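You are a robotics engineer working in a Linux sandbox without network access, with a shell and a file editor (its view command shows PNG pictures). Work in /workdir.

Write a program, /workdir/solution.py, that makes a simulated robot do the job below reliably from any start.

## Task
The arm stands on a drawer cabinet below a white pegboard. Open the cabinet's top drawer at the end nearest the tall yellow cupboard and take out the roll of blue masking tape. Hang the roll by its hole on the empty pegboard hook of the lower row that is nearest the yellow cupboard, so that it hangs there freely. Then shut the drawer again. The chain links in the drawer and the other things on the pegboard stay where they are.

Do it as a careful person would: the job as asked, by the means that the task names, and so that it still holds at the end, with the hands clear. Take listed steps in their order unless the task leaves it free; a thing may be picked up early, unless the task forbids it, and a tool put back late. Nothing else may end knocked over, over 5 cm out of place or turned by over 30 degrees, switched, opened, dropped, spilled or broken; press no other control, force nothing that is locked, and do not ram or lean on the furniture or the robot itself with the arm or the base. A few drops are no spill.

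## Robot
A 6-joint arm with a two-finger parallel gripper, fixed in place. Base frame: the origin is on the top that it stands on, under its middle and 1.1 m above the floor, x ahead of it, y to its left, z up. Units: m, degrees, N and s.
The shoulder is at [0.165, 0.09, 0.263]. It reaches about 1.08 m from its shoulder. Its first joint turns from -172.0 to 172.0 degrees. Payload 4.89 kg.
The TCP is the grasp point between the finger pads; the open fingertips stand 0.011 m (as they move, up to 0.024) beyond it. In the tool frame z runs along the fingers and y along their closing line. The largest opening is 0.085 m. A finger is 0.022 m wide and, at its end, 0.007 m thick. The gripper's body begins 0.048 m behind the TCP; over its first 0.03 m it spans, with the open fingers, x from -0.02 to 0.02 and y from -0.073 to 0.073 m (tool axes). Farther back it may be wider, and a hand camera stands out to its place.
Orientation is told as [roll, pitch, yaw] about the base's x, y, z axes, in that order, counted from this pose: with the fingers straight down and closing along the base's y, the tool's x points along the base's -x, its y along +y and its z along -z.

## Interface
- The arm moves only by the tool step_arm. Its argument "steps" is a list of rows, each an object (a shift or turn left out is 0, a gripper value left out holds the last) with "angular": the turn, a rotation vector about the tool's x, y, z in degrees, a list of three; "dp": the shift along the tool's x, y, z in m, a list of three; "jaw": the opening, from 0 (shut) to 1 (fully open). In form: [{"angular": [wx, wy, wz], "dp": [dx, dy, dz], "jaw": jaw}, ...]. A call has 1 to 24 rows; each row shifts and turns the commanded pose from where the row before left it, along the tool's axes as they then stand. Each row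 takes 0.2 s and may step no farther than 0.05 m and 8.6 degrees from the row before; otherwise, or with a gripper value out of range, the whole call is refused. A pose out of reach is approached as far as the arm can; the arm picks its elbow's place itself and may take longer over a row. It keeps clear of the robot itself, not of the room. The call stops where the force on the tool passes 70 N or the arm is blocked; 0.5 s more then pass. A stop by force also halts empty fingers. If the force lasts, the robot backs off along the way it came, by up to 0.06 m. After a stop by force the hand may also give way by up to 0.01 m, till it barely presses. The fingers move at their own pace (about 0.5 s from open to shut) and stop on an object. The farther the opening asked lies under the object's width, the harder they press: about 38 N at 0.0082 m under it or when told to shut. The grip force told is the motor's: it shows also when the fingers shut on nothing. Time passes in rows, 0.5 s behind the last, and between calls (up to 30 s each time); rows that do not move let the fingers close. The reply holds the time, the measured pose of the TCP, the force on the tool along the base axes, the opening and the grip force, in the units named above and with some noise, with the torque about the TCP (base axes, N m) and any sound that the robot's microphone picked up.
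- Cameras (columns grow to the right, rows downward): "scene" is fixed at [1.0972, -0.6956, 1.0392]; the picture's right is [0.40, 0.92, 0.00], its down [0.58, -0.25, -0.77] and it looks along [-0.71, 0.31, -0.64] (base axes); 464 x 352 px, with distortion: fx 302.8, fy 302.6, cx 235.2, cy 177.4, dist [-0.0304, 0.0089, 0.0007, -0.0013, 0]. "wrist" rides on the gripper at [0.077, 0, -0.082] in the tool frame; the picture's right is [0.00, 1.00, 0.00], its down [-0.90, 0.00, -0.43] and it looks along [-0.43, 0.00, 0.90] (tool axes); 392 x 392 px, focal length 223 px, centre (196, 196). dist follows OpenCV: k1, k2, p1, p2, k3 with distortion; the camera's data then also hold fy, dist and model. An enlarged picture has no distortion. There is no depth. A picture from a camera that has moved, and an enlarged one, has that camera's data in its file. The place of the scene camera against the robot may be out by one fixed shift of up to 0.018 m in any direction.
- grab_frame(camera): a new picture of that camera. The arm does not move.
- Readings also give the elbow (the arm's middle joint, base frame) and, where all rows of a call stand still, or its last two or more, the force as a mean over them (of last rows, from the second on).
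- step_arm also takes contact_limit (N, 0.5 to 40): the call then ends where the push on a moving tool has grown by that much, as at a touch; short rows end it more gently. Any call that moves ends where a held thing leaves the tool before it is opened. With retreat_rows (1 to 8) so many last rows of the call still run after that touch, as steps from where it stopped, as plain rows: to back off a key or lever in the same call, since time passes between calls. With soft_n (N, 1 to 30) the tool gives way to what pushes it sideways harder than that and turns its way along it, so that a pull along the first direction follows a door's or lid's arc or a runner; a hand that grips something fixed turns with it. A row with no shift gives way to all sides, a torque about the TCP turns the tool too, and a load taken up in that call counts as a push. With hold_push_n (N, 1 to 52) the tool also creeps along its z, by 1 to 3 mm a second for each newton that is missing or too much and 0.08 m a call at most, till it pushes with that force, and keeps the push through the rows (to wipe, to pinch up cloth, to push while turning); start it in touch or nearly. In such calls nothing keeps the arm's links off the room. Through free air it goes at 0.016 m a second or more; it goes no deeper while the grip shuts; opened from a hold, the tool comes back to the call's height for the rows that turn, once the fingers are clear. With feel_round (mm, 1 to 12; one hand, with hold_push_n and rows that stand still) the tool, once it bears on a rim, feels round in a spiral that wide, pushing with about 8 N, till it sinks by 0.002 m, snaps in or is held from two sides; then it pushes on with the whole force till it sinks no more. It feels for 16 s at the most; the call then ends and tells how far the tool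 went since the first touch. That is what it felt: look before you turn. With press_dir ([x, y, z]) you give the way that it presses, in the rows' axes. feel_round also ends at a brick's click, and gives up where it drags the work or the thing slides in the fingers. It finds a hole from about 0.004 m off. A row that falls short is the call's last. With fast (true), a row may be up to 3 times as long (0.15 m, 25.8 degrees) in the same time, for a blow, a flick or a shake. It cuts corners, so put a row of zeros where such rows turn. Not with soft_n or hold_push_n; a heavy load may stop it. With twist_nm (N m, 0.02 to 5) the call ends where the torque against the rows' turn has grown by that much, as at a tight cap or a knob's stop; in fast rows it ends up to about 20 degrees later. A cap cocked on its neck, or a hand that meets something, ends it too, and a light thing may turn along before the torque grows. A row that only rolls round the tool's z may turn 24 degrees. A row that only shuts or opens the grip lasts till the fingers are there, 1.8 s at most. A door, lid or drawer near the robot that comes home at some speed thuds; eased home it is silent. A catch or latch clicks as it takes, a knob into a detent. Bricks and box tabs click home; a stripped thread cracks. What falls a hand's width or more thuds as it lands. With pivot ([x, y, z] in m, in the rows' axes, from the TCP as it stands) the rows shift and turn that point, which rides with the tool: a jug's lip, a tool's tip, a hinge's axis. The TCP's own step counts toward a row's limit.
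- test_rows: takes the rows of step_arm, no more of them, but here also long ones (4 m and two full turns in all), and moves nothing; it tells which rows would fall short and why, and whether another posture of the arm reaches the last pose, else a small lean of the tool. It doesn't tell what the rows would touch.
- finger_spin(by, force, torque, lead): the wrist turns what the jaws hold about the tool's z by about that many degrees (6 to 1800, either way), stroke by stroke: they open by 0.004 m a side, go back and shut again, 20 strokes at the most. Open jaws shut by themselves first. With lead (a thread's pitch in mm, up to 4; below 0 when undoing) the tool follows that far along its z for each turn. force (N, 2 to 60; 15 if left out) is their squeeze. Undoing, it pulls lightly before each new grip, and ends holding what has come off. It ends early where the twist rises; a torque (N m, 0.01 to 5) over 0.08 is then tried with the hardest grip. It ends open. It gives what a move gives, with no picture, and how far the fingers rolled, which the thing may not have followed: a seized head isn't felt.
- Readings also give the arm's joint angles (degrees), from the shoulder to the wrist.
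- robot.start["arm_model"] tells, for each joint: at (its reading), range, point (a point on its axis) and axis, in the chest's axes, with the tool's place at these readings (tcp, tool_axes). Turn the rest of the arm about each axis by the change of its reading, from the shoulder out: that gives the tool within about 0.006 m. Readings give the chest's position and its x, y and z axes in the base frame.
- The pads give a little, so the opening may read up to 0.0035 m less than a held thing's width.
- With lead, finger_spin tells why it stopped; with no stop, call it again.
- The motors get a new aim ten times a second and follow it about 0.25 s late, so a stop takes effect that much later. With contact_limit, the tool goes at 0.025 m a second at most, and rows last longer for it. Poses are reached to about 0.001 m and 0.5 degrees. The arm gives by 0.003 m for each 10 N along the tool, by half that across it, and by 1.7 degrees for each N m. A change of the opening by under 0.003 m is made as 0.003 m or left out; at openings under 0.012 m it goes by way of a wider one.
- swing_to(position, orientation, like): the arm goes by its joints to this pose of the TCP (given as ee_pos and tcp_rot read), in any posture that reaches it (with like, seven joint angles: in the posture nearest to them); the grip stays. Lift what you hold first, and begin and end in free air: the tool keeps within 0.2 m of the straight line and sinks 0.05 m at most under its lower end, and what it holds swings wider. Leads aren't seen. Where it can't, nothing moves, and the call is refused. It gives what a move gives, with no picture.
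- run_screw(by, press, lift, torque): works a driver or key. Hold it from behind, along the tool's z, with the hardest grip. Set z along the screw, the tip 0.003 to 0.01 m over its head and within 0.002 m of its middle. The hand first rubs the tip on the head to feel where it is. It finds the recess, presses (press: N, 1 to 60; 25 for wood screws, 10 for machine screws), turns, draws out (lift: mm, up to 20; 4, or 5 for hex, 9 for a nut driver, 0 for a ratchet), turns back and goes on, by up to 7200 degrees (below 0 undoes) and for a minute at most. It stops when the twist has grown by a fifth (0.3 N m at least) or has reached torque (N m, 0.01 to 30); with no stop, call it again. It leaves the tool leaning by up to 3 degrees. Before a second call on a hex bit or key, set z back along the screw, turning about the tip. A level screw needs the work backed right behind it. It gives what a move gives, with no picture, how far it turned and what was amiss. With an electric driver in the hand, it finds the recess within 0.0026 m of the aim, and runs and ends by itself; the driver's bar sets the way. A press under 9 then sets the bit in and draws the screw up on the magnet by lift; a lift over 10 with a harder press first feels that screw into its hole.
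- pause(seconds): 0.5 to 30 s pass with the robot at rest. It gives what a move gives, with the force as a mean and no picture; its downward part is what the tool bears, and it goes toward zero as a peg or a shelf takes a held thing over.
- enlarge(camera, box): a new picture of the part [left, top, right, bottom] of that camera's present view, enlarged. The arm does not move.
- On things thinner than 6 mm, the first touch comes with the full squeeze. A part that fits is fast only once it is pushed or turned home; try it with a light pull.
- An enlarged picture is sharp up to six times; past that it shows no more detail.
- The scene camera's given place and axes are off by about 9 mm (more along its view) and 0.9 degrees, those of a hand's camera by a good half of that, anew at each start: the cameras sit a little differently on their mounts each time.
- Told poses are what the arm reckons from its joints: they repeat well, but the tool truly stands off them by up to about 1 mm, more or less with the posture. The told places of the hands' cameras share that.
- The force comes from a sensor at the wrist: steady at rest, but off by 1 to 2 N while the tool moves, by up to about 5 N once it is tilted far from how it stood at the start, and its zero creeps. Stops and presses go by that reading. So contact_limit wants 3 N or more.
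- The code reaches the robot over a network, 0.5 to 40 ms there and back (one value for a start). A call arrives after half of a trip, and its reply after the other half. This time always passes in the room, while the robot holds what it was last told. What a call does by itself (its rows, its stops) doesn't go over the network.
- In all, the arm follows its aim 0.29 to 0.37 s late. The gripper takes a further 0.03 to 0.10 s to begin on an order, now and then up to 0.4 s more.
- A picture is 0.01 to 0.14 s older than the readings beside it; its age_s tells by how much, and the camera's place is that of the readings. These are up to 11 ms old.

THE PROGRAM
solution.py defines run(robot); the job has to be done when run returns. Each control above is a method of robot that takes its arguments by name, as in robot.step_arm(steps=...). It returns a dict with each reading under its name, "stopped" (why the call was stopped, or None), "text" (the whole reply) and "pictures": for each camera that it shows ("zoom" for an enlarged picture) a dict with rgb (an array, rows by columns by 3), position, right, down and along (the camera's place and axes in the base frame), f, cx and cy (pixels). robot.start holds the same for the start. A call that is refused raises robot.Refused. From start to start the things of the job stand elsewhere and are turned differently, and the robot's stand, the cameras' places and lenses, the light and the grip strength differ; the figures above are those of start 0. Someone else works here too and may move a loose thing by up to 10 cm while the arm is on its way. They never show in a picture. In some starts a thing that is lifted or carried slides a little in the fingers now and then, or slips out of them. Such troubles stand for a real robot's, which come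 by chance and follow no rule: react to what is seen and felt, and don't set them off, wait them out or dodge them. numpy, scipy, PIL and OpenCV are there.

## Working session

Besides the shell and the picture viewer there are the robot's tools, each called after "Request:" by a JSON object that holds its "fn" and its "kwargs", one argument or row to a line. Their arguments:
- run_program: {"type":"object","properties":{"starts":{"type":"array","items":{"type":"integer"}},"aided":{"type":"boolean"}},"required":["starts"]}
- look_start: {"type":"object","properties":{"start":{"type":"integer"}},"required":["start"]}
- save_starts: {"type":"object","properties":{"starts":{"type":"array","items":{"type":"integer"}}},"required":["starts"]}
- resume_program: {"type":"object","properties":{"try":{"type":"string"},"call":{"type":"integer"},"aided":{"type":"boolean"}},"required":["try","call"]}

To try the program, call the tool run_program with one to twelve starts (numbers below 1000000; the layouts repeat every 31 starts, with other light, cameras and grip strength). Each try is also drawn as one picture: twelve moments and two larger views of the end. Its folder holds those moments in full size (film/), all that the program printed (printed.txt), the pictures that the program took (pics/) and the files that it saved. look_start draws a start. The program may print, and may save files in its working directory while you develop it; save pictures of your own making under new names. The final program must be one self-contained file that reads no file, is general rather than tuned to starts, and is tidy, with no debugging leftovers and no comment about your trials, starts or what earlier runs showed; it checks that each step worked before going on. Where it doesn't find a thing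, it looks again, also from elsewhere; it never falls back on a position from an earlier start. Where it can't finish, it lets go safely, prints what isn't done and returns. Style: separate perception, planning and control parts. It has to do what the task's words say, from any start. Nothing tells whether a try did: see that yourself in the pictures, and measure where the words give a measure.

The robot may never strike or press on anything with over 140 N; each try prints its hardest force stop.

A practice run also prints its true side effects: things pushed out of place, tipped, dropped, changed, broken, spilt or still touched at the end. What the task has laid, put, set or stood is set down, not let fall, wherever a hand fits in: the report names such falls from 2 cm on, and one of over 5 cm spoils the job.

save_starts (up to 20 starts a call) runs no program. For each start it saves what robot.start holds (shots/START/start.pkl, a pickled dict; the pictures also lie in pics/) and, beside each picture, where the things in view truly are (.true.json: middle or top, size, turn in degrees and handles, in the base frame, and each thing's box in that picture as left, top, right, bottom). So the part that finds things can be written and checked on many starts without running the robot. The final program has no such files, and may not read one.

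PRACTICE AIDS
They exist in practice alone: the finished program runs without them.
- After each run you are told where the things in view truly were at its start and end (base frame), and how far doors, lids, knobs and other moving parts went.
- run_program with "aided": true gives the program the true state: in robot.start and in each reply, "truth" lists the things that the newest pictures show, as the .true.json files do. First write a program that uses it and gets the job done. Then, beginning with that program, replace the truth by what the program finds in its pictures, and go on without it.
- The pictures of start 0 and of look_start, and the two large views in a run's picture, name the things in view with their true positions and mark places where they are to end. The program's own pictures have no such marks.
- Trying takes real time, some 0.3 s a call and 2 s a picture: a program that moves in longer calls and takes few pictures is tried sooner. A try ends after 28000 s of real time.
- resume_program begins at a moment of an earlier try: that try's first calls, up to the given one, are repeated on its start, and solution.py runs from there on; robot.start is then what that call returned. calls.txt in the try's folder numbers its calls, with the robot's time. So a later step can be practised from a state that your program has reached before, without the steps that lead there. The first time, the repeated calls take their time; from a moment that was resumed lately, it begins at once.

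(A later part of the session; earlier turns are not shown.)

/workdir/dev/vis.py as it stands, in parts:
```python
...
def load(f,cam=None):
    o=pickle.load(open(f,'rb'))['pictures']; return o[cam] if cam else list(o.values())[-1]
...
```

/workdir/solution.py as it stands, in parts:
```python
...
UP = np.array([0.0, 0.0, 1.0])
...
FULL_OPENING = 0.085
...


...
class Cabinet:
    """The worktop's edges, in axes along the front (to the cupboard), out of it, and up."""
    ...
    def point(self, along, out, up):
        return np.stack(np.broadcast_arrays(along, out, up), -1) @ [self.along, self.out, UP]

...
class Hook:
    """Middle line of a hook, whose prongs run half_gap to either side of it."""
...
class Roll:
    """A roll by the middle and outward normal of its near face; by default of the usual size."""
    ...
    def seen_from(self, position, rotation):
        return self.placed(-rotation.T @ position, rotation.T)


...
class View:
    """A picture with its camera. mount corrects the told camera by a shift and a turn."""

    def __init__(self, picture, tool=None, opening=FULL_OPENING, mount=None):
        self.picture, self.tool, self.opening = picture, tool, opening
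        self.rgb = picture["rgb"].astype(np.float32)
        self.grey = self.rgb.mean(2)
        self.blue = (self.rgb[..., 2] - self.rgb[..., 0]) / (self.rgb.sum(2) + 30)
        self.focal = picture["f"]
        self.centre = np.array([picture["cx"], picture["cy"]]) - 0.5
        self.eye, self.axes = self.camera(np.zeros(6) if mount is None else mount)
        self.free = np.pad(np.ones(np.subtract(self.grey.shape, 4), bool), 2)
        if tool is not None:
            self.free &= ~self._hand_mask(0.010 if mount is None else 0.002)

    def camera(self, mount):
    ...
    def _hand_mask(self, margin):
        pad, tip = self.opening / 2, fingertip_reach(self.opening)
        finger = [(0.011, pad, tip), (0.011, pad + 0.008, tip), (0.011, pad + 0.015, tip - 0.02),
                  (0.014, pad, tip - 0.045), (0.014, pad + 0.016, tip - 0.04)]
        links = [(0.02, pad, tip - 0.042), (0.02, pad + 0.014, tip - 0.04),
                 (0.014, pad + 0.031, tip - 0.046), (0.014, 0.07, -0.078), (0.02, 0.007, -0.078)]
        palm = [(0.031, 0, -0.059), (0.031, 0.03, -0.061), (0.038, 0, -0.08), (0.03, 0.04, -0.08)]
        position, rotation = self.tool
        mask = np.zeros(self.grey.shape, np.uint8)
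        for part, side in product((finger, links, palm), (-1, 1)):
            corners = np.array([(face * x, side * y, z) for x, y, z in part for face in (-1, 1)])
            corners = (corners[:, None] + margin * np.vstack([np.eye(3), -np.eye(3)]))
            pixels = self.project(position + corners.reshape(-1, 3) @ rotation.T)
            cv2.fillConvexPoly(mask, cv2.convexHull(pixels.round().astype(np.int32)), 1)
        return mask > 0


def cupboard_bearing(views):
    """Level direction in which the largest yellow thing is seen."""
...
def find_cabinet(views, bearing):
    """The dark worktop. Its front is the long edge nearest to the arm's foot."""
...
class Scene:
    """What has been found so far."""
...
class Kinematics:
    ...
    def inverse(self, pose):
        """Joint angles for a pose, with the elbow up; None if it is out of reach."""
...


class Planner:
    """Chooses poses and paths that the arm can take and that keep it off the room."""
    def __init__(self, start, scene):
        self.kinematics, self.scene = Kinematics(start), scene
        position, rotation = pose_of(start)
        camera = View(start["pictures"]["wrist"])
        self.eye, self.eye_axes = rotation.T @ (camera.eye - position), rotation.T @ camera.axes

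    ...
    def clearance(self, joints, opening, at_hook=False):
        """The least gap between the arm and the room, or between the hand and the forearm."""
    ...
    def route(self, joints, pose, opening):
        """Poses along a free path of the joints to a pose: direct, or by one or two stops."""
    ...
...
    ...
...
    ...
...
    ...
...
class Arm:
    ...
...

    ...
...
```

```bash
        """Poses at even steps of the joints, each within one row's reach of the last."""
        steps = int(np.abs(end - start).max() / 8) + 1
        while True:
            poses = [self.kinematics.forward(joints)[0] for joints in np.linspace(start, end, steps + 1)]
            if all(rows_needed(a, b, 0.9 * FREE_STEP) == 1 for a, b in zip(poses, poses[1:])):
                return poses[1:]
            steps += 1

    def viewpoint(self, eye, target, up):
        """A pose that puts the camera at an eye point, as upright as the arm allows."""
        along = unit(target - eye)
        options = []
        for roll, nearer in product(range(-90, 91, 15), (0, 0.03, -0.03, 0.06, -0.06)):
            right = turn(along, roll) @ np.cross(along, up)
            rotation = Rotation.from_matrix(frame(along, right) @ self.eye_axes.T).as_matrix()
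            options.append((abs(roll) / 30 + abs(nearer) / 0.03,
                            (eye + nearer * along - rotation @ self.eye, rotation)))
        return self.choose("look from", options, FULL_OPENING)

    def handle_grasp(self):
        """The pose from which the fingers go onto the bar, slanting past the worktop's edge."""
        cabinet = self.scene.cabinet
        bar = self.scene.handle + self.scene.travel * cabinet.out
        options = []
        for slant in (30, 25, 35):
            way = turn(np.cross(UP, cabinet.out), slant) @ -UP
            options.append((abs(slant - 30) / 5, (bar - STANDOFF * way, frame(way, -cabinet.along))))
        return self.choose("take the handle", options, HANDLE_OPENING)

    def roll_grasp(self, roll, view):
        """A pose with the roll's wall between the pads, where the outer finger has most room."""
        clutter = clutter_map(view)
        opening = roll.wall + ROLL_PLAY
        x, y = (v.ravel() for v in np.meshgrid(np.linspace(-0.03, 0.03, 13), np.linspace(0, 0.03, 7)))
        weight = np.exp(-(x / 0.018) ** 2 - ((y - 0.01) / 0.015) ** 2)
        footprint = np.column_stack([x, -roll.wall / 2 - 0.004 - y, np.full(len(x), roll.width)])
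        options = []
        for inward in spokes(roll.axis, 24):
            rotation = frame(-roll.axis, np.cross(roll.axis, inward))
            position = roll.face - inward * (roll.hole + roll.outer) / 2
            crowding = np.average(view.sample(clutter, position + footprint @ rotation.T), weights=weight)
            cost = 12 * crowding + 0.3 * (1 - inward @ self.scene.cabinet.out) + inward[2]
            options.append((cost, (position, rotation)))
        return self.choose("grasp the roll", options, opening)

    def seat(self, roll):
        """The middle of the roll as it hangs halfway along the hook's prongs."""
        hook = self.scene.hook
        radius = roll.hole - HOOK_WIRE_RADIUS
        wire = (hook.root + hook.bend) / 2 + HOOK_WIRE_RADIUS * self.scene.cabinet.out
        return wire - UP * np.sqrt(radius ** 2 - hook.half_gap ** 2)

    def threading_pose(self, standoff, leans, like):
        """A pose that holds the roll from below, with the free part of its hole round the hook."""
        held, hook, out = self.scene.held, self.scene.hook, self.scene.cabinet.out
        middle = self.seat(held) + standoff * out
        middle[2] = (hook.bend[2] + hook.tip[2]) / 2
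        options = []
        for axis, spin in product(leaning(out, leans), range(-60, 61, 15)):
            axes = frame(axis, turn(axis, spin) @ -UP)
            rotation = axes @ frame(held.axis, -held.middle).T
            cost = (degrees_between(axis, out) / 4) ** 2 + abs(spin) / 45
            if like is not None:
                cost = (np.linalg.norm(turn_between(like, rotation)) / 8) ** 2
            options.append((cost, (middle + 0.005 * axes[:, 0] - rotation @ held.middle, rotation)))
        return self.choose("hang the roll", options, held.wall, at_hook=not standoff)

    def laying_pose(self, height):
        """A pose that holds the roll flat over the free part of the worktop."""
        held, cabinet = self.scene.held, self.scene.cabinet
        middle = cabinet.point(cabinet.end - 0.26, cabinet.front - 0.14, height + held.width / 2)
        options = []
        for outward in spokes(UP, 12):
            rotation = frame(UP, outward) @ frame(held.axis, -held.middle).T
            options.append((outward @ cabinet.out, (middle - rotation @ held.middle, rotation)))
        return self.choose("lay the roll down", options, held.wall)
E
cat > dev/p3.py <<'E'


# ---------------------------------------------------------------------------------------------
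# Control
# ---------------------------------------------------------------------------------------------

class Arm:
    """The robot's calls, with its latest readings."""

    def __init__(self, robot):
        self.robot = robot
        self.mount = None
        self.gripped = None     # the width of what the fingers are shut on
        self._read(robot.start)

    def _read(self, reply):
        self.position, self.rotation = self.pose = pose_of(reply)
        self.joints = np.array(reply["joint angles"])[Kinematics.JOINTS]
        self.force = np.array(reply["contact_force"])
        self.opening = reply["grip_width"]

    def _send(self, rows, **options):
        """Run rows and tell whether a touch ended them."""
        for first in range(0, len(rows), 24):
            reply = self.robot.step_arm(steps=rows[first:first + 24], **options)
            self._read(reply)
            DEBUG['log']('  call', reply['time_s'], len(rows[first:first + 24]), options, self.position @ DEBUG['B'], 'F', (self.force @ DEBUG['B']).round(1), 'w', self.opening, reply['grasp_force'], reply['stopped'], [l for l in reply['text'].split('\n') if 'sound' in l or 'short' in l])  # DEV
            if self.gripped and self.opening < self.gripped / 2:
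                self.gripped = None
                raise Slipped("the fingers lost their hold")
            if reply["stopped"]:
                if "contact_limit" not in options:
                    raise Failure(f"the arm was stopped: {reply['stopped']}")
                return True
        return False

    def follow(self, poses, step=FREE_STEP, **options):
        """Go through poses in straight lines and tell whether a touch ended the move."""
        rows = []
        for start, end in zip([self.pose, *poses], poses):
            count = rows_needed(start, end, step)
            shift, angle = (end[0] - start[0]) / count, turn_between(start[1], end[1]) / count
            for done in range(count):
                axes = start[1] @ Rotation.from_rotvec(done * angle, degrees=True).as_matrix()
                rows.append({"dp": (shift @ axes).tolist(), "angular": angle.tolist()})
        return self._send(rows, **options)

    def arrive(self, poses):
        """Go through poses in free air and settle on the last."""
        self.follow(poses)
        for _ in range(2):
            if rows_needed(self.pose, poses[-1], FREE_STEP) > 1:
                break
            self.follow(poses[-1:])
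            if rows_needed(self.pose, poses[-1], 0.005) == 1:
                return
        raise Failure("the arm fell short of its goal")

    def shift(self, offset, step=0.015, **options):
        return self.follow([(self.position + offset, self.rotation)], step, **options)

    def feel(self, offset, force=4, step=0.003):
        """Shift gently until a touch, and tell whether there was one."""
        return self.shift(offset, step, contact_limit=force)

    def back_off(self, distance):
        self.shift(-distance * self.rotation[:, 2])

    def open(self, opening=FULL_OPENING):
        self.gripped = None
        if abs(self.opening - opening) > 0.002:
            self._send([{"jaw": opening / FULL_OPENING}])

    def grip(self, width, **options):
        """Shut the fingers and tell whether they hold something about that wide."""
        self._send([{"jaw": 0.0}, {}, {}], **options)
        self.gripped = self.opening if abs(self.opening - width) < 0.4 * width else None
        return self.gripped is not None

    def picture(self, half_angle=None):
        """The hand camera's view; with half_angle (a tangent), its middle enlarged."""
        if half_angle is None:
            picture = self.robot.grab_frame(camera="wrist")["pictures"]["wrist"]
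        else:
            whole = self.robot.start["pictures"]["wrist"]
            box = [round(whole[centre] + side * half_angle * whole["f"])
                   for side in (-1, 1) for centre in ("cx", "cy")]
            picture = self.robot.enlarge(camera="wrist", box=box)["pictures"]["zoom"]
        DEBUG['save'](picture, self.pose, self.opening, self.mount)  # DEV
        return View(picture, self.pose, self.opening, self.mount)


class Job:
    """The steps of the job. Each checks its own result and raises Failure if it has none."""

    def __init__(self, robot):
        self.start_pictures = robot.start["pictures"]
        self.arm = Arm(robot)
        self.scene = Scene()
        self.planner = Planner(robot.start, self.scene)
        self.roll = Roll(np.zeros(3), UP)

    def go(self, pose):
        self.arm.arrive(self.planner.route(self.arm.joints, pose, self.arm.opening))

    def look(self, target, offset, up, half_width=None):
        """A view of a target from an offset; offset and up are in the cabinet's axes."""
        cabinet = self.scene.cabinet
        self.go(self.planner.viewpoint(target + cabinet.point(*offset), target, cabinet.point(*up)))
        self.arm.open()
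        return self.arm.picture(half_width and half_width / np.linalg.norm(offset))

    # -- The cabinet and the pegboard

    def survey(self):
        cabinet = self.scene.cabinet = self.first_sight()
        behind = cabinet.front - 0.12 - self.arm.position @ cabinet.out
        DEBUG['cab'](cabinet)  # DEV
        if behind > 0:
            self.arm.shift(behind * cabinet.out, 0.025)
        self.measure_worktop()
        self.scene.hook = self.locate_hook()

    def first_sight(self):
        """The worktop roughly: from the first pictures, else by turning the hand on the spot."""
        views = [View(self.start_pictures["wrist"], self.arm.pose, self.arm.opening)]
        room = [View(self.start_pictures["scene"])]
        position, rotation = self.arm.pose
        for angle in (0, -45, 45, 90):
            if angle:
                self.arm.follow([(position, turn(UP, angle) @ rotation)], 0.02, contact_limit=5)
                views.append(self.arm.picture())
            bearing = cupboard_bearing(views)
            cabinet = bearing is not None and (find_cabinet(views, bearing) or find_cabinet(room, bearing))
            if cabinet:
                return cabinet
        raise Failure("the cabinet's end by the yellow cupboard was not found")

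    def measure_worktop(self):
        """See the worktop from several sides, to calibrate the camera and to measure its edges."""
        sights = [((0, 0.22, 0.5), (0, -1, 0)), ((0, 0.02, 0.42), (-1, 0, 0)),
                  ((0, 0.15, 0.28), (0, 1, 0)), ((-0.08, 0.05, 0.42), (1, 0.3, 0)),
                  ((0.1, 0.1, 0.3), (1, 1, 0)), ((-0.1, 0.1, 0.35), (-1, 1, 0))]
        scene, views = self.scene, []
        for offset, up in sights:
            middle = scene.cabinet.point(scene.cabinet.end - 0.25, scene.cabinet.front - 0.2, 0)
            views.append(self.look(middle, offset, up))
            if len(views) >= 4:
                self.arm.mount = calibrate_mount(views, scene.cabinet)
            measured = find_cabinet([view.remounted(self.arm.mount) for view in views],
                                    scene.cabinet.along)
            scene.cabinet = measured or scene.cabinet
            DEBUG['cab'](measured)  # DEV
            if measured and self.arm.mount is not None:
                DEBUG['log']('mount', self.arm.mount[:3] * 1000, np.degrees(self.arm.mount[3:]))  # DEV
                return
        if not measured:
            raise Failure("the worktop's edges were not found")

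    def locate_hook(self):
        cabinet = self.scene.cabinet
        sideways = (1, 0, 0)
        for inset, height, distance in ((0.25, 0.6, 0.34), (0.2, 0.65, 0.28), (0.3, 0.5, 0.36),
                                        (0.35, 0.7, 0.36)):
            middle = cabinet.point(cabinet.end - inset, cabinet.back, height)
            views = [self.look(middle, (along, distance, up), sideways)
                     for along, up in ((-0.1, 0.2), (-0.03, 0.06))]
            board = find_board(views, cabinet)
            DEBUG['log']('board', board)  # DEV
            if board is None:
                continue
            cabinet.back = board
            foot = find_empty_hook(views, cabinet)
            DEBUG['log']('foot', None if foot is None else foot @ DEBUG['B'])  # DEV
            if foot is None:
                continue
            views = [self.look(foot + 0.03 * cabinet.out, offset, sideways, 0.06) for offset in
                     ((-0.02, 0.23, 0.02), (0.1 - inset, 0.21, 0), (-0.04, 0.19, height - 0.42))]
            hook = fit_hook(views, cabinet, foot)
            DEBUG['log']('hook', hook and [v @ DEBUG['B'] for v in (hook.root, hook.bend, hook.tip)], DEBUG['best'], np.array(DEBUG['overlap']))  # DEV
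            if hook:
                return hook
        raise Failure("no empty hook was found in the pegboard's lower row")

    # -- The drawer

    def locate_handle(self, least=0.0, most=0.0):
        """The middle of the bar, with the drawer open by something between least and most."""
        cabinet = self.scene.cabinet
        outs = cabinet.front + np.arange(least + 0.015, most + 0.07, 0.002)
        middle = cabinet.point(cabinet.end - 0.26, outs.mean(), -DRAWER_DEPTH / 2)
        if most < 0.1:
            sights = [(0, 0.12, 0.22), (0, 0.19, 0.15), (0.03, 0.1, 0.28), (-0.03, 0.2, 0.22)]
        else:
            sights = [(0, 0.15, 0.4), (0, -0.05, 0.4), (0, 0.2, 0.3), (0, 0, 0.3)]
        views = []
        for offset in sights:
            views.append(self.look(middle, offset, (0, -1, 0)))
            bar = find_handle(views[-2:], cabinet, outs) if len(views) > 1 else None
            if bar is not None:
                DEBUG['log']('handle', bar @ DEBUG['B'], DEBUG['hl'], DEBUG['hr'])  # DEV
                return bar
        raise Failure("the drawer's handle was not found")

    def take_handle(self):
        arm = self.arm
        arm.open(HANDLE_OPENING)
        self.go(self.planner.handle_grasp())
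        blocked = arm.feel(STANDOFF * arm.rotation[:, 2], force=6, step=0.005)
        return not blocked and arm.grip(2 * HANDLE_RADIUS, soft_n=4)

    def slide_to(self, travel, step, **options):
        """Move the held drawer along its runners."""
        arm, scene = self.arm, self.scene
        before = arm.position
        try:
            arm.shift((travel - scene.travel) * scene.cabinet.out, step, **options)
        finally:
            scene.travel += (arm.position - before) @ scene.cabinet.out
        DEBUG['log']('travel', scene.travel)  # DEV

    def work_drawer(self, stroke):
        """Take the handle, make a stroke and let go, until the stroke has worked."""
        scene = self.scene
        for attempt in range(3):
            before = scene.travel
            try:
                done = self.take_handle() and stroke()
            except Slipped:
                done = False
            self.arm.open(HANDLE_OPENING)
            self.arm.back_off(STANDOFF)
            if done:
                return
            bar = self.locate_handle(*sorted((before, scene.travel)))
            scene.travel = (bar - scene.handle) @ scene.cabinet.out
            scene.travel *= scene.travel > 0.01
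            scene.handle = bar - scene.travel * scene.cabinet.out
        raise Failure("the drawer did not move all the way")

    def open_drawer(self):
        scene = self.scene
        scene.handle = self.locate_handle()
        wanted = 0.6 * (scene.cabinet.front - scene.cabinet.back)

        def pull():
            if not scene.travel:
                scene.handle = self.arm.position
                self.slide_to(0.04, 0.004)
            self.slide_to(wanted, 0.005, soft_n=5, contact_limit=25)
            return scene.travel > 0.8 * wanted

        self.work_drawer(pull)

    def shut_drawer(self):
        arm, scene = self.arm, self.scene

        def push():
            scene.travel = (arm.position - scene.handle) @ scene.cabinet.out
            if scene.travel > 0.04:
                self.slide_to(0.04, 0.005, soft_n=5, contact_limit=25)
            for beyond in (0.002, 0.005, 0.009):
                if scene.travel > 0.05:
                    break
                self.slide_to(-beyond, 0.002, contact_limit=35)
                if scene.travel < 0.0015 and arm.force @ scene.cabinet.out > 5:
                    return True
            return False

        self.work_drawer(push)
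        self.go(self.planner.resting_pose())

    # -- The roll

    def locate_roll(self):
        """The roll and a view of it, in the open drawer or else on the worktop."""
        cabinet, travel = self.scene.cabinet, self.scene.travel
        along = self.scene.handle @ cabinet.along
        drawer = (2 * along - cabinet.end, cabinet.front - 0.05, cabinet.front + travel, -DRAWER_DEPTH)
        worktop = (FOOT_RADIUS, cabinet.back, cabinet.front, 0)
        for offset, (side, rear, fore, floor) in product(
                ((0, 0.06, 0.45), (-0.1, 0.12, 0.38), (0.08, 0.0, 0.36)), (drawer, worktop)):
            view = self.look(cabinet.point(along, 0.3 * rear + 0.7 * fore, floor), offset, (0, -1, 0))
            middles = cabinet.point(*np.meshgrid(np.arange(side, cabinet.end, 0.006),
                                                 np.arange(rear, fore, 0.006), floor + 0.02))
            roll = find_roll(view, self.roll, middles.reshape(-1, 3), leaning(UP, (30, 60, 90)))
            DEBUG['roll']('overview', roll)  # DEV
            if roll:
                return roll, view
        raise Failure("the roll was not found in the drawer or on the worktop")

    def see_roll(self, expected, spread, leans):
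        """The roll in a new picture, at most spread from where it is expected; and that view."""
        view = self.arm.picture()
        steps = np.arange(-spread, spread, 0.004)
        nearby = np.stack(np.meshgrid(steps, steps), -1).reshape(-1, 2) @ spokes(expected.axis, 4)[:2]
        return (fit_roll([view], expected) or
                find_roll(view, expected, expected.middle + nearby, leaning(expected.axis, leans))), view

    def hover_over_roll(self):
        """Bring the open fingers in line with the roll's wall, following the roll if it is moved."""
        roll, view = self.locate_roll()
        self.arm.open(roll.wall + ROLL_PLAY)
        for _ in range(4):
            position, rotation = self.planner.roll_grasp(roll, view)
            self.go((position - STANDOFF * rotation[:, 2], rotation))
            seen, near_view = self.see_roll(roll, 0.12, (20,))
            DEBUG['roll']('near', seen)  # DEV
            if not seen:
                return None
            shown = view.project(np.array([seen.face, roll.face])) / view.scale(roll.face)
            if np.linalg.norm(shown[0] - shown[1]) < 0.004:
                self.roll = fit_roll([view, near_view], seen, sizes=True) or seen
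                DEBUG['roll']('both', self.roll)  # DEV
                return wall_grasp(self.roll, rotation[:, 1])
            roll, view = seen, near_view
        return None

    def pick_roll(self):
        """Take the roll by its wall, as deep as the floor under it allows, and lift it clear."""
        arm = self.arm
        grasp = self.hover_over_roll()
        if not grasp:
            raise Failure("the roll was lost from sight")
        (position, rotation), roll = grasp, self.roll
        way, reach = rotation[:, 2], fingertip_reach(arm.opening)
        arm.arrive([(position - (reach + 0.025) * way, rotation)])
        arm.feel((0.025 + roll.width + 0.003) * way)
        depth = (arm.position - position) @ way + reach
        DEBUG['log']('depth', depth)  # DEV
        if depth > 0.6 * roll.width:
            arm.back_off(fingertip_reach(roll.wall) - reach + 0.002)
            seen, _ = self.see_roll(roll, 0.02, ())
            DEBUG['roll']('between', seen)  # DEV
            if seen and np.linalg.norm(seen.face - roll.face) < 0.008 and arm.grip(roll.wall):
                self.scene.held = seen.seen_from(*arm.pose)
                arm.shift(max(0.1 - arm.position[2], 0.05) * UP, 0.0125)
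                return
        arm.open(roll.wall + ROLL_PLAY)
        arm.back_off(STANDOFF)
        raise Failure("the fingers did not get round the roll's wall")

    def measure_held(self):
        """See how the roll sits in the fingers now; gives the roll in the base frame."""
        for _ in range(2):
            roll, _ = self.see_roll(self.scene.held.placed(*self.arm.pose), 0.04, (15, 30))
            DEBUG['roll']('held', roll)  # DEV
            if roll:
                self.scene.held = roll.seen_from(*self.arm.pose)
                DEBUG['log']('   in hand', self.scene.held.face, self.scene.held.axis)  # DEV
                return roll
        raise Failure("the roll was not made out in the fingers")

    def hang_roll(self):
        """Pass the held roll over the hook, lower it until the hook bears it, and let go."""
        arm, planner, out = self.arm, self.planner, self.scene.cabinet.out
        self.measure_held()
        for _ in range(3):
            planned = self.scene.held
            threaded = planner.threading_pose(0, (3, 6, 9), None)
            ready = planner.threading_pose(BOARD_LOAD_DEPTH + 0.02, (4, 8, 12, 16, 20), threaded[1])
            self.go(ready)
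            self.measure_held()
            if self.scene.held.is_like(planned):
                break
        try:
            if arm.follow([threaded], 0.005, contact_limit=4):
                raise Failure("the roll met something on its way over the hook")
            roll = self.measure_held()
            rest = planner.seat(roll) + roll.hole * UP - roll.top_of_hole
            if degrees_between(roll.axis, out) > 15 or arm.feel(rest * (1, 1, 0)):
                raise Failure("the roll does not stand square on the hook")
            height = arm.position[2] + rest[2]
            borne = arm.feel((rest[2] - 0.008) * UP, force=3, step=0.002)
            DEBUG['log']('borne', borne, rest, arm.position[2] - height)  # DEV
            if not (borne and self.is_on_hook(self.measure_held())):
                raise Failure("the roll did not come to rest on the hook")
        except Slipped:
            arm.back_off(STANDOFF)
            raise
        except Failure:
            arm.feel((threaded[0][2] - arm.position[2]) * UP, force=8)
            arm.follow([ready], 0.005, contact_limit=8)
            raise
        self.release_roll(0.7 * ROLL_PLAY)

    def release_roll(self, play):
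        self.arm.open(self.arm.opening + play)
        self.scene.held = None
        self.arm.shift(-STANDOFF * self.arm.rotation[:, 2], 0.008)

    def lay_roll_down(self):
        self.go(self.planner.laying_pose(0.04))
        if not self.arm.feel(-0.06 * UP):
            raise Failure("the roll did not meet the worktop")
        self.release_roll(ROLL_PLAY)

    def is_on_hook(self, roll):
        hook = self.scene.hook
        along, out, up = self.scene.cabinet.local(roll.middle - self.planner.seat(roll))
        return (abs(along) < 0.015 and abs(up) < 0.008
                and abs(out) < np.linalg.norm(hook.bend - hook.root) / 2
                and degrees_between(roll.axis, self.scene.cabinet.out) < 20)

    def roll_hangs(self):
        """Whether the roll is seen hanging on the hook."""
        hanging = replace(self.roll, axis=self.scene.cabinet.out)
        hanging.face = self.planner.seat(hanging) + hanging.axis * hanging.width / 2
        for offset in ((-0.03, 0.23, 0.03), (-0.08, 0.22, 0.1)):
            view = self.look(hanging.face, offset, (1, 0, 0))
            roll = fit_roll([view], hanging)
            DEBUG['roll']('hanging', roll)  # DEV
            if roll and self.is_on_hook(roll):
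                return True
        return False

    def move_roll(self):
        """Get the roll from where it lies onto the hook, taking it up anew after a mishap."""
        for attempt in range(6):
            try:
                if self.scene.held:
                    self.lay_roll_down()
                self.pick_roll()
                self.hang_roll()
            except Failure as mishap:
                print(f"Trying again: {mishap}")
                if not self.arm.gripped:
                    self.scene.held = None
            near_hook = np.linalg.norm(self.arm.position - self.scene.hook.tip) < 0.2
            if near_hook and not self.scene.held and self.roll_hangs():
                return
        raise Failure("the roll is not on the hook")

    def let_go(self):
        """Leave the hand empty and clear of everything."""
        if self.scene.held:
            self.lay_roll_down()
        elif self.arm.gripped:
            self.arm.open(HANDLE_OPENING)
            self.arm.back_off(STANDOFF)
        if self.scene.cabinet:
            self.go(self.planner.resting_pose())


def run(robot):
    job = Job(robot)
    steps = [("find the cabinet and the hook", job.survey), ("open the drawer", job.open_drawer),
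             ("hang the roll on the hook", job.move_roll), ("shut the drawer", job.shut_drawer)]
    for done, (_, step) in enumerate(steps):
        try:
            step()
        except (Failure, robot.Refused) as reason:
            print(f"Not done: {', '.join(name for name, _ in steps[done:])} ({reason}).")
            try:
                job.let_go()
            except (Failure, robot.Refused) as hindrance:
                print(f"The hand could not get clear ({hindrance}).")
            return
    print("The roll hangs on the hook and the drawer is shut.")
E
python3 - <<'E'
s=open('/workdir/dev/p1.py').read()
def rep(a,b):
    global s
    assert s.count(a)==1,(a,s.count(a)); s=s.replace(a,b)
rep('''class RollLost(Failure):
    """The roll is no longer in the fingers."""''','''class Slipped(Failure):
    """What the fingers held has left them."""''')
rep('''HANDLE_RADIUS = 0.006
''','''HANDLE_RADIUS = 0.006
HANDLE_OPENING = 0.036
ROLL_PLAY = 0.022           # by how much the fingers open wider than the roll's wall
STANDOFF = 0.08             # length of the straight way into and out of a grasp
FREE_STEP = 0.045           # the longest row in free air
''')
rep('''def frame(z, x):''','''def degrees_between(a, b):
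    return np.degrees(np.arccos(np.clip(a @ b, -1, 1)))


def pose_of(reply):
    angles = Rotation.from_euler("xyz", reply["tcp_rot"], degrees=True)
    return np.array(reply["ee_pos"], float), angles.as_matrix() @ FINGERS_DOWN


def rows_needed(start, end, step):
    """How many rows of a given step lead from one pose to another; 1 cm counts as 1.8 degrees."""
    length = max(np.linalg.norm(end[0] - start[0]), np.linalg.norm(turn_between(start[1], end[1])) / 180)
    return int(length / step) + 1


def frame(z, x):''')
rep('''    def placed(self, position, rotation):''','''    @property
    def top_of_hole(self):
        return self.middle + self.hole * frame(self.axis, UP)[:, 0]

    def is_like(self, other):
        return (np.linalg.norm(self.middle - other.middle) < 0.003
                and degrees_between(self.axis, other.axis) < 3)

    def placed(self, position, rotation):''')
open('/workdir/dev/p1.py','w').write(s)
s=open('/workdir/dev/p2.py').read()
rep('''            rotation = frame(-roll.axis, np.cross(roll.axis, inward))
            position = roll.face - inward * (roll.hole + roll.outer) / 2
''','''            position, rotation = wall_grasp(roll, inward)
''')
rep('''class Planner:''','''def wall_grasp(roll, inward):
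    """The pose on a roll's face, astride its wall, in which the tool's y points to the middle."""
    rotation = frame(-roll.axis, np.cross(roll.axis, inward))
    return roll.face - rotation[:, 1] * (roll.hole + roll.outer) / 2, rotation


class Planner:''')
open('/workdir/dev/p2.py','w').write(s)
E
cat > dev/dbg.py <<'E'


import pickle
np.set_printoptions(precision=4, suppress=True, linewidth=250)
_B = np.column_stack([unit([1, -1, 0]), unit([1, 1, 0]), UP])
DEBUG = dict(B=_B, log=print, n=0)
def _save(*a):
    pickle.dump(a, open(f"v{DEBUG['n']:02d}.pkl", 'wb')); print('  view', DEBUG['n']); DEBUG['n'] += 1
DEBUG['save'] = _save
DEBUG['cab'] = lambda c: print('cabinet', c and (round(np.degrees(np.arctan2(*(c.along @ _B)[1::-1])), 2), c.point(c.end, c.front, 0) @ _B, round(c.front - c.back, 4)))
DEBUG['roll'] = lambda t, r: print('roll', t, r and (r.middle @ _B, r.face[2].round(4), r.axis @ _B, np.array([r.core, r.outer, r.width])), DEBUG.get('support'))
E
cat > dev/build.py <<'E'
import sys
s=''.join(open(f'/workdir/dev/p{i}.py').read() for i in (1,2,3))
if 'final' in sys.argv: s=''.join(l for l in s.splitlines(True) if '# DEV' not in l)
else: s+=open('/workdir/dev/dbg.py').read()
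for a in sys.argv[1:]:
    if a.endswith('.py'): s+=open(a).read()
open('/workdir/solution.py','w').write(s)
E
python3 dev/build.py && cat > tmp/t2.py <<'E'
import json,time
exec(open('/workdir/solution.py').read())
u,n=_B.T[:2]
for s in range(40):
    o=pickle.load(open(f'shots/{s}/start.pkl','rb'))
    h=np.array(json.load(open(f'shots/{s}/pics/000_scene.true.json'))['things'][0]['handles'][0])@_B
    v=View(o['pictures']['wrist'],pose_of(o),o['grip_width']); b=cupboard_bearing([v])
    f=lambda c:None if c is None else np.array([np.degrees(np.arctan2(c.along@n,c.along@u)),c.out@n,c.point(c.end,c.front,0)@u-h[0]-.263,c.point(c.end,c.front,0)@n-h[1]+.038,c.front-c.back]).round(3)
    print(s,f(find_cabinet([v],b)),f(find_cabinet([View(o['pictures']['scene'])],b)))
E
python3 tmp/t2.py
```

```text
0 [ 0.052  1.    -0.    -0.     0.459] [-0.706  1.    -0.831  0.015  0.552]
1 [-0.482  1.    -0.004 -0.008  0.551] [ 0.061  1.    -0.025 -0.003  0.577]
2 [0.267 1.    0.001 0.008 0.442] [0.396 1.    0.004 0.012 0.56 ]
3 [-0.694  1.     0.007 -0.001  0.366] [ 0.435  1.     0.026 -0.009  0.56 ]
4 [-0.073  1.    -0.003  0.009  0.316] [-0.075  1.     0.026  0.019  0.549]
5 [-0.27   1.     0.01  -0.004  0.356] None
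6 [-0.255  1.    -0.017  0.011  0.372] [-0.406  1.    -0.01   0.023  0.552]
7 [-0.23   1.    -0.006 -0.002  0.553] [ 0.301  1.    -0.162  0.009  0.555]
8 [ 0.133  1.    -0.007 -0.001  0.553] None
9 None [-0.279  1.    -0.004 -0.017  0.568]
10 [-0.191  1.    -0.018 -0.008  0.547] [ 0.973  1.    -0.037  0.022  0.577]
11 [0.062 1.    0.007 0.002 0.553] [-0.524  1.    -0.007  0.003  0.554]
12 [ 0.334  1.    -0.015  0.003  0.449] [-0.747  1.     0.015  0.011  0.557]
13 [-0.472  1.    -0.019  0.003  0.316] [ 0.225  1.     0.023 -0.003  0.566]
14 [-0.716  1.    -0.008 -0.007  0.548] None
15 [-0.222  1.     0.011  0.007  0.42 ] [-0.518  1.     0.013  0.007  0.559]
16 [-0.114  1.    -0.007 -0.009  0.3  ] [-0.6    1.    -0.001 -0.013  0.551]
17 [ 0.106  1.    -0.003  0.002  0.555] None
18 [-0.229  1.    -0.023  0.001  0.361] None
19 [ 0.006  1.     0.002 -0.001  0.346] [ 1.123  1.    -0.024  0.014  0.552]
20 [-0.052  1.    -0.013  0.006  0.551] None
21 [-0.524  1.     0.006  0.003  0.368] None
22 [ 0.323  1.    -0.021  0.009  0.539] [ 0.372  1.    -0.846  0.009  0.544]
23 [-0.265  1.    -0.003 -0.004  0.356] None
24 [ 0.703  1.    -0.003  0.01   0.56 ] [ 0.315  1.    -0.032  0.017  0.548]
25 [-0.657  1.     0.014  0.001  0.552] [-0.74   1.     0.003  0.026  0.551]
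26 [-0.258  1.    -0.014 -0.003  0.411] None
27 [-0.062  1.     0.005  0.008  0.315] [0.197 1.    0.009 0.004 0.556]
28 [ 0.139  1.    -0.006  0.008  0.363] None
29 [-0.075  1.    -0.007  0.     0.556] None
30 [-0.31   1.    -0.016  0.005  0.366] [-0.736  1.     0.005  0.003  0.561]
31 [ 0.385  1.    -0.002  0.012  0.548] [ 0.716  1.    -0.016  0.041  0.553]
32 [ 0.083  1.    -0.007  0.011  0.316] None
33 [0.431 1.    0.013 0.018 0.427] [-0.237  1.     0.082 -0.005  0.561]
34 [-0.171  1.     0.012 -0.     0.419] None
35 [ 0.264  1.    -0.004  0.001  0.55 ] [0.759 1.    0.011 0.027 0.554]
36 [-0.176  1.     0.01  -0.003  0.528] [0.414 1.    0.028 0.012 0.565]
37 [-0.108  1.    -0.008  0.01   0.368] [-0.464  1.     0.043  0.009  0.567]
38 None [-0.282  1.     0.011  0.039  0.551]
39 [-0.045  1.    -0.009  0.     0.358] [ 0.53   1.    -0.913 -0.014  0.425]
```

```bash
cd /workdir && cat > dev/ed.py <<'E'
def edit(f,*pairs):
    f=f'/workdir/dev/{f}.py'; s=open(f).read()
    for a,b in zip(pairs[::2],pairs[1::2]):
        assert s.count(a)==1,(a,s.count(a)); s=s.replace(a,b)
    open(f,'w').write(s)
E
python3 - <<'E'
exec(open('dev/ed.py').read())
edit('p1','tool=None, opening=FULL_OPENING, mount=None','tool, opening, mount=None',
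'''        self.free = np.pad(np.ones(np.subtract(self.grey.shape, 4), bool), 2)
        if tool is not None:
            self.free &= ~self._hand_mask(0.010 if mount is None else 0.002)
''','''        self.free = ~self._hand_mask(0.010 if mount is None else 0.002)
''','''        return mask > 0


def cupboard''','''        mask[:2] = mask[-2:] = mask[:, :2] = mask[:, -2:] = 1
        return mask > 0


def cupboard''')
edit('p2','View(start["pictures"]["wrist"])','View(start["pictures"]["wrist"], (position, rotation), start["grip_width"])')
edit('p3','''        room = [View(self.start_pictures["scene"])]
''','','(find_cabinet(views, bearing) or find_cabinet(room, bearing))','find_cabinet(views, bearing)',
'''        self.start_pictures = robot.start["pictures"]
''','',
'''        views = [View(self.start_pictures["wrist"], self.arm.pose, self.arm.opening)]
''','''        views = []
''','''                views.append(self.arm.picture())
''','''            views.append(self.arm.picture())
''','from the first pictures, else by turning the hand on the spot','from where the hand is, turning it on the spot if need be')
E
python3 dev/build.py; cat > tmp/t3.py <<'E'
import json,time
exec(open('/workdir/solution.py').read())
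u,n=_B.T[:2]
for s in (9,19,2):
    o=pickle.load(open(f'shots/{s}/start.pkl','rb'))
    h=np.array(json.load(open(f'shots/{s}/pics/000_scene.true.json'))['things'][0]['handles'][0]); hl=h@_B
    c=Cabinet(u,n,hl[0]+.263,hl[1]-.038,hl[1]-.5705); sc=Scene(c); P=Planner(o,sc); K=P.kinematics
    p,R=pose_of(o); p=p+n*max(0,c.front-.12-p@n); q=K.inverse((p,R)); print(s,q)
    def go(pose,w=.085):
        global q
        t=time.time(); r=P.route(q,pose,w); q=K.inverse(pose); print('   rows',len(r),round(time.time()-t,2))
    def look(t,off,up): go(P.viewpoint(t+c.point(*off),t,c.point(*up)))
    for off,up in [((0, 0.22, 0.5), (0, -1, 0)), ((0, 0.02, 0.42), (-1, 0, 0)),((0, 0.15, 0.28), (0, 1, 0)), ((-0.08, 0.05, 0.42), (1, 0.3, 0))]: look(c.point(c.end-.25,c.front-.2,0),off,up)
    for a,z in ((-0.1, 0.2), (-0.03, 0.06)): look(c.point(c.end-.25,c.back,.6),(a,.34,z),(1,0,0))
    foot=c.point(hl[0]+.108,c.back,.618)
    for off in ((-0.02, 0.23, 0.02), (-.15, 0.21, 0), (-0.04, 0.19, .18)): look(foot+.03*n,off,(1,0,0))
    sc.hook=Hook(foot,foot+.048*n+.002*UP,foot+.059*n+.02*UP,.011)
    for off in [(0, 0.12, 0.22), (0, 0.19, 0.15)]: look(h,off,(0,-1,0))
    sc.handle=h; go(P.handle_grasp(),.036); sc.travel=.32; q=K.inverse(P.handle_grasp())
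    look(c.point(hl[0],c.front+.21,-.13),(0,.06,.45),(0,-1,0))
    roll=Roll(c.point(hl[0],hl[1]+.32-.194,-.108),UP); g=wall_grasp(roll,n); print(P.clearance(K.inverse(g),.04)); go((g[0]+.08*UP,g[1]),.04)
    sc.held=roll.seen_from(*g); q=K.inverse((g[0]+.2*UP,g[1]))
    t=time.time(); th=P.threading_pose(0,(3,6,9),None); rd=P.threading_pose(.12,(4,8,12,16,20),th[1]); print(time.time()-t); go(rd,.02)
    go(P.laying_pose(.04),.02)
    sc.held=None; q=K.inverse((th[0]-.08*th[1][:,2],th[1])); look(foot+.04*n-.033*UP,(-.03,.23,.03),(1,0,0)); go(P.handle_grasp(),.036)
E
python3 tmp/t3.py
```

```text
9 [ -8.8738 -10.8598  86.9411  76.1647  89.8858  -8.8738]
choose look from 0.0 [-29.  23.  79.  84. 137. -66.] 0.027
   rows 12 0.01
choose look from 0.0 [-61.  33.  65.  73.  99. -13.] 0.1
   rows 14 0.01
choose look from 0.0 [-59.  20. 105. 125.  93.  76.] 0.113
   rows 14 0.01
choose look from 0.0 [-78. -11. 135. 154.  71. 133.] 0.133
   rows 12 0.01
choose look from 0.0 [-72. -18.  97. 144. 107. 118.] 0.095
   rows 13 0.01
choose look from 0.0 [-62.  -2. 108. 185. 132. 103.] 0.064
   rows 6 0.0
choose look from 0.0 [-67.  16.  93. 193. 127.  96.] 0.032
   rows 4 0.0
choose look from 1.03 [-90.  -2. 118. 206.  74.  90.] 0.025
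route [[-67.  16.  93. 193. 127.  96.]
 [-76.  -6. 122. 205.  88.  90.]
 [-90.  -2. 118. 206.  74.  90.]]
   rows 8 0.01
choose look from 1.94 [-71.   5.  73. 136. 112. 142.] 0.021
route [[-90.  -2. 118. 206.  74.  90.]
 [-76.  -6. 122. 205.  88.  90.]
 [-71.   5.  73. 136. 112. 142.]]
   rows 12 0.01
choose look from 0.5 [-19.  56.  73.  92. 132. -33.] 0.027
   rows 39 0.03
choose look from 0.71 [-14.  77.  46.  55. 141.  -5.] 0.023
   rows 5 0.0
choose take the handle 0.0 [-28.  47.  98. 135. 119.  19.] 0.04
   rows 12 0.01
choose take the handle 0.0 [ -6.  68.  48.  96. 113.  43.] 0.047
choose look from 0.0 [-12.  45.  62.  88. 117. -52.] 0.054
   rows 13 0.01
0.04402835430035634
   rows 14 0.01
choose hang the roll 0.91 [-67.  46.  56. 192. 158. 105.] 0.025
choose hang the roll 1.94 [-58.  41.  64. 195. 163. 105.] 0.024
0.10771894454956055
   rows 29 0.03
choose lay the roll down -0.97 [-65.  33. 109. 143.  90. -35.] 0.032
route [[-58.  41.  64. 195. 163. 105.]
 [-55.  33. 110. 143.  90. -25.]
 [-65.  33. 109. 143.  90. -35.]]
   rows 35 0.03
choose look from 0.0 [-67.  14.  98. 195. 124.  98.] 0.04
route [[-61.  44.  59. 193. 164. 105.]
 [-56.  14.  99. 193. 136. 100.]
 [-67.  14.  98. 195. 124.  98.]]
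   rows 8 0.01
choose take the handle 0.0 [ -6.  68.  48.  96. 113.  43.] 0.047
   rows 29 0.02
19 [-72.0246  -2.518   53.5897  51.0717  90.     -72.0246]
choose look from 0.0 [-34.  26.  76.  89. 138. -74.] 0.033
   rows 11 0.01
choose look from 0.0 [-63.  41.  50.  68. 100. -15.] 0.101
   rows 14 0.01
choose look from 0.0 [-62.  26.  96. 122.  93.  73.] 0.113
   rows 14 0.01
choose look from 0.0 [-80.  -2. 127. 154.  70. 131.] 0.138
   rows 12 0.01
choose look from 0.0 [-76. -10.  91. 147. 104. 117.] 0.099
   rows 13 0.01
choose look from 0.0 [-66.   5. 101. 185. 128. 102.] 0.069
   rows 5 0.0
choose look from 0.0 [-70.  23.  82. 191. 125.  96.] 0.033
   rows 4 0.01
choose look from 1.0 [-90.   7. 108. 205.  74.  90.] 0.025
route [[-70.  23.  82. 191. 125.  96.]
 [-79.   2. 113. 206.  85.  90.]
 [-90.   7. 108. 205.  74.  90.]]
   rows 8 0.01
choose look from 1.91 [-74.  14.  62. 135. 110. 141.] 0.021
route [[-90.   7. 108. 205.  74.  90.]
 [-79.   2. 113. 206.  85.  90.]
 [-74.  14.  62. 135. 110. 141.]]
   rows 12 0.01
choose look from 0.5 [-22.  52.  87. 120. 141. -74.] 0.031
route [[-74.  14.  62. 135. 110. 141.]
 [-15.  58.  72. 103. 138. -64.]
 [-22.  52.  87. 120. 141. -74.]]
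   rows 46 0.05
choose look from 1.0 [-21.  81.  36.  52. 140.   4.] 0.031
route [[-22.  52.  87. 120. 141. -74.]
 [-57.  13.  97. 110.  90. -12.]
 [-21.  81.  36.  52. 140.   4.]]
   rows 31 0.04
choose take the handle 0.0 [-33.  49.  94. 136. 119.  13.] 0.04
   rows 11 0.01
choose take the handle 0.0 [-11.  68.  49.  99. 114.  38.] 0.047
choose look from 0.0 [-17.  46.  62.  90. 119. -57.] 0.052
   rows 13 0.01
0.04406371998665459
   rows 14 0.01
choose hang the roll 0.62 [-69.  58.  34. 182. 156. 105.] 0.023
choose hang the roll 1.33 [-61.  50.  49. 189. 160. 105.] 0.024
0.11524176597595215
   rows 29 0.03
choose lay the roll down -0.97 [-68.  39.  99. 137.  90. -38.] 0.033
route [[-61.  50.  49. 189. 160. 105.]
 [-59.  38. 101. 138.  90. -29.]
 [-68.  39.  99. 137.  90. -38.]]
   rows 35 0.04
choose look from 0.0 [-70.  22.  88. 192. 122.  98.] 0.04
route [[-64.  54.  41. 185. 161. 105.]
 [-60.  20.  90. 192. 132. 100.]
 [-70.  22.  88. 192. 122.  98.]]
   rows 10 0.01
choose take the handle 0.0 [-11.  68.  49.  99. 114.  38.] 0.047
   rows 28 0.02
2 [-66.8158  -6.9276  57.6019  50.5823  89.9608 -66.9159]
choose look from 0.0 [-30.  29.  70.  82. 137. -68.] 0.028
   rows 12 0.01
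choose look from 0.0 [-60.  40.  52.  68.  98. -12.] 0.098
   rows 14 0.01
choose look from 0.0 [-58.  25.  96. 122.  93.  77.] 0.113
   rows 13 0.01
choose look from 0.0 [-74.  -3. 129. 157.  73. 137.] 0.122
   rows 12 0.01
choose look from 0.0 [-69. -11.  91. 146. 111. 120.] 0.091
   rows 13 0.01
choose look from 0.0 [-60.   5. 101. 184. 134. 103.] 0.061
   rows 5 0.0
choose look from 0.0 [-65.  22.  84. 191. 129.  96.] 0.033
   rows 4 0.0
choose look from 1.5 [-84.   1. 109. 194.  81.  75.] 0.026
   rows 7 0.01
choose look from 1.94 [-69.  12.  65. 134. 114. 144.] 0.021
route [[-84.   1. 109. 194.  81.  75.]
 [-71.  -2. 112. 194.  93.  77.]
 [-69.  12.  65. 134. 114. 144.]]
   rows 13 0.01
choose look from 0.5 [-18.  55.  80. 111. 140. -69.] 0.026
route [[-69.  12.  65. 134. 114. 144.]
 [-12.  62.  63.  94. 137. -60.]
 [-18.  55.  80. 111. 140. -69.]]
   rows 46 0.05
choose look from 1.52 [-16.  84.  30.  47. 142.  -6.] 0.015
route [[-18.  55.  80. 111. 140. -69.]
 [-52.  14.  96. 110.  90.  -7.]
 [-16.  84.  30.  47. 142.  -6.]]
   rows 32 0.04
choose take the handle 0.0 [-29.  50.  89. 131. 119.  18.] 0.04
   rows 13 0.01
choose take the handle 0.0 [ -8.  74.  35.  90. 114.  41.] 0.047
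choose look from 0.0 [-14.  51.  52.  84. 118. -54.] 0.053
   rows 13 0.01
0.043837369968886236
   rows 14 0.01
choose hang the roll 1.18 [-66.  55.  39. 184. 159. 105.] 0.026
choose hang the roll 2.12 [-57.  49.  50. 189. 164. 105.] 0.024
0.11577439308166504
   rows 29 0.03
choose lay the roll down -0.97 [-64.  38. 100. 138.  90. -34.] 0.032
route [[-57.  49.  50. 189. 164. 105.]
 [-55.  37. 101. 138.  90. -25.]
 [-64.  38. 100. 138.  90. -34.]]
   rows 35 0.04
choose look from 0.0 [-65.  20.  89. 192. 127.  99.] 0.04
route [[-60.  53.  43. 186. 165. 105.]
 [-55.  20.  90. 191. 137. 101.]
 [-65.  20.  89. 192. 127.  99.]]
   rows 9 0.01
choose take the handle 0.0 [ -8.  74.  35.  90. 114.  41.] 0.047
   rows 28 0.02
```

```bash
cd /workdir && python3 - <<'E'
exec(open('dev/ed.py').read())
edit('p3','''            sights = [(0, 0.12, 0.22), (0, 0.19, 0.15), (0.03, 0.1, 0.28), (-0.03, 0.2, 0.22)]''',
'''            sights = [(-0.1, 0.2, 0.15), (-0.1, 0.1, 0.22), (-0.07, 0.21, 0.21), (-0.07, 0.08, 0.28)]''',
'''[(0, 0.15, 0.4), (0, -0.05, 0.4), (0, 0.2, 0.3), (0, 0, 0.3)]''','''[(-0.15, 0.25, 0.3), (-0.15, 0.1, 0.38), (-0.2, 0.2, 0.22), (-0.12, 0.05, 0.3)]''',
'''views.append(self.look(middle, offset, (0, -1, 0)))
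            bar''','''views.append(self.look(middle, offset, (-1, 0, 0)))
            bar''',
'((-0.02, 0.23, 0.02), (0.1 - inset, 0.21, 0), (-0.04, 0.19, height - 0.42))','((0, 0.23, 0.02), (-inset / 2, 0.23, 0), (-0.04, 0.22, height - 0.4))')
E
python3 dev/build.py
```

```text
(no output)
```

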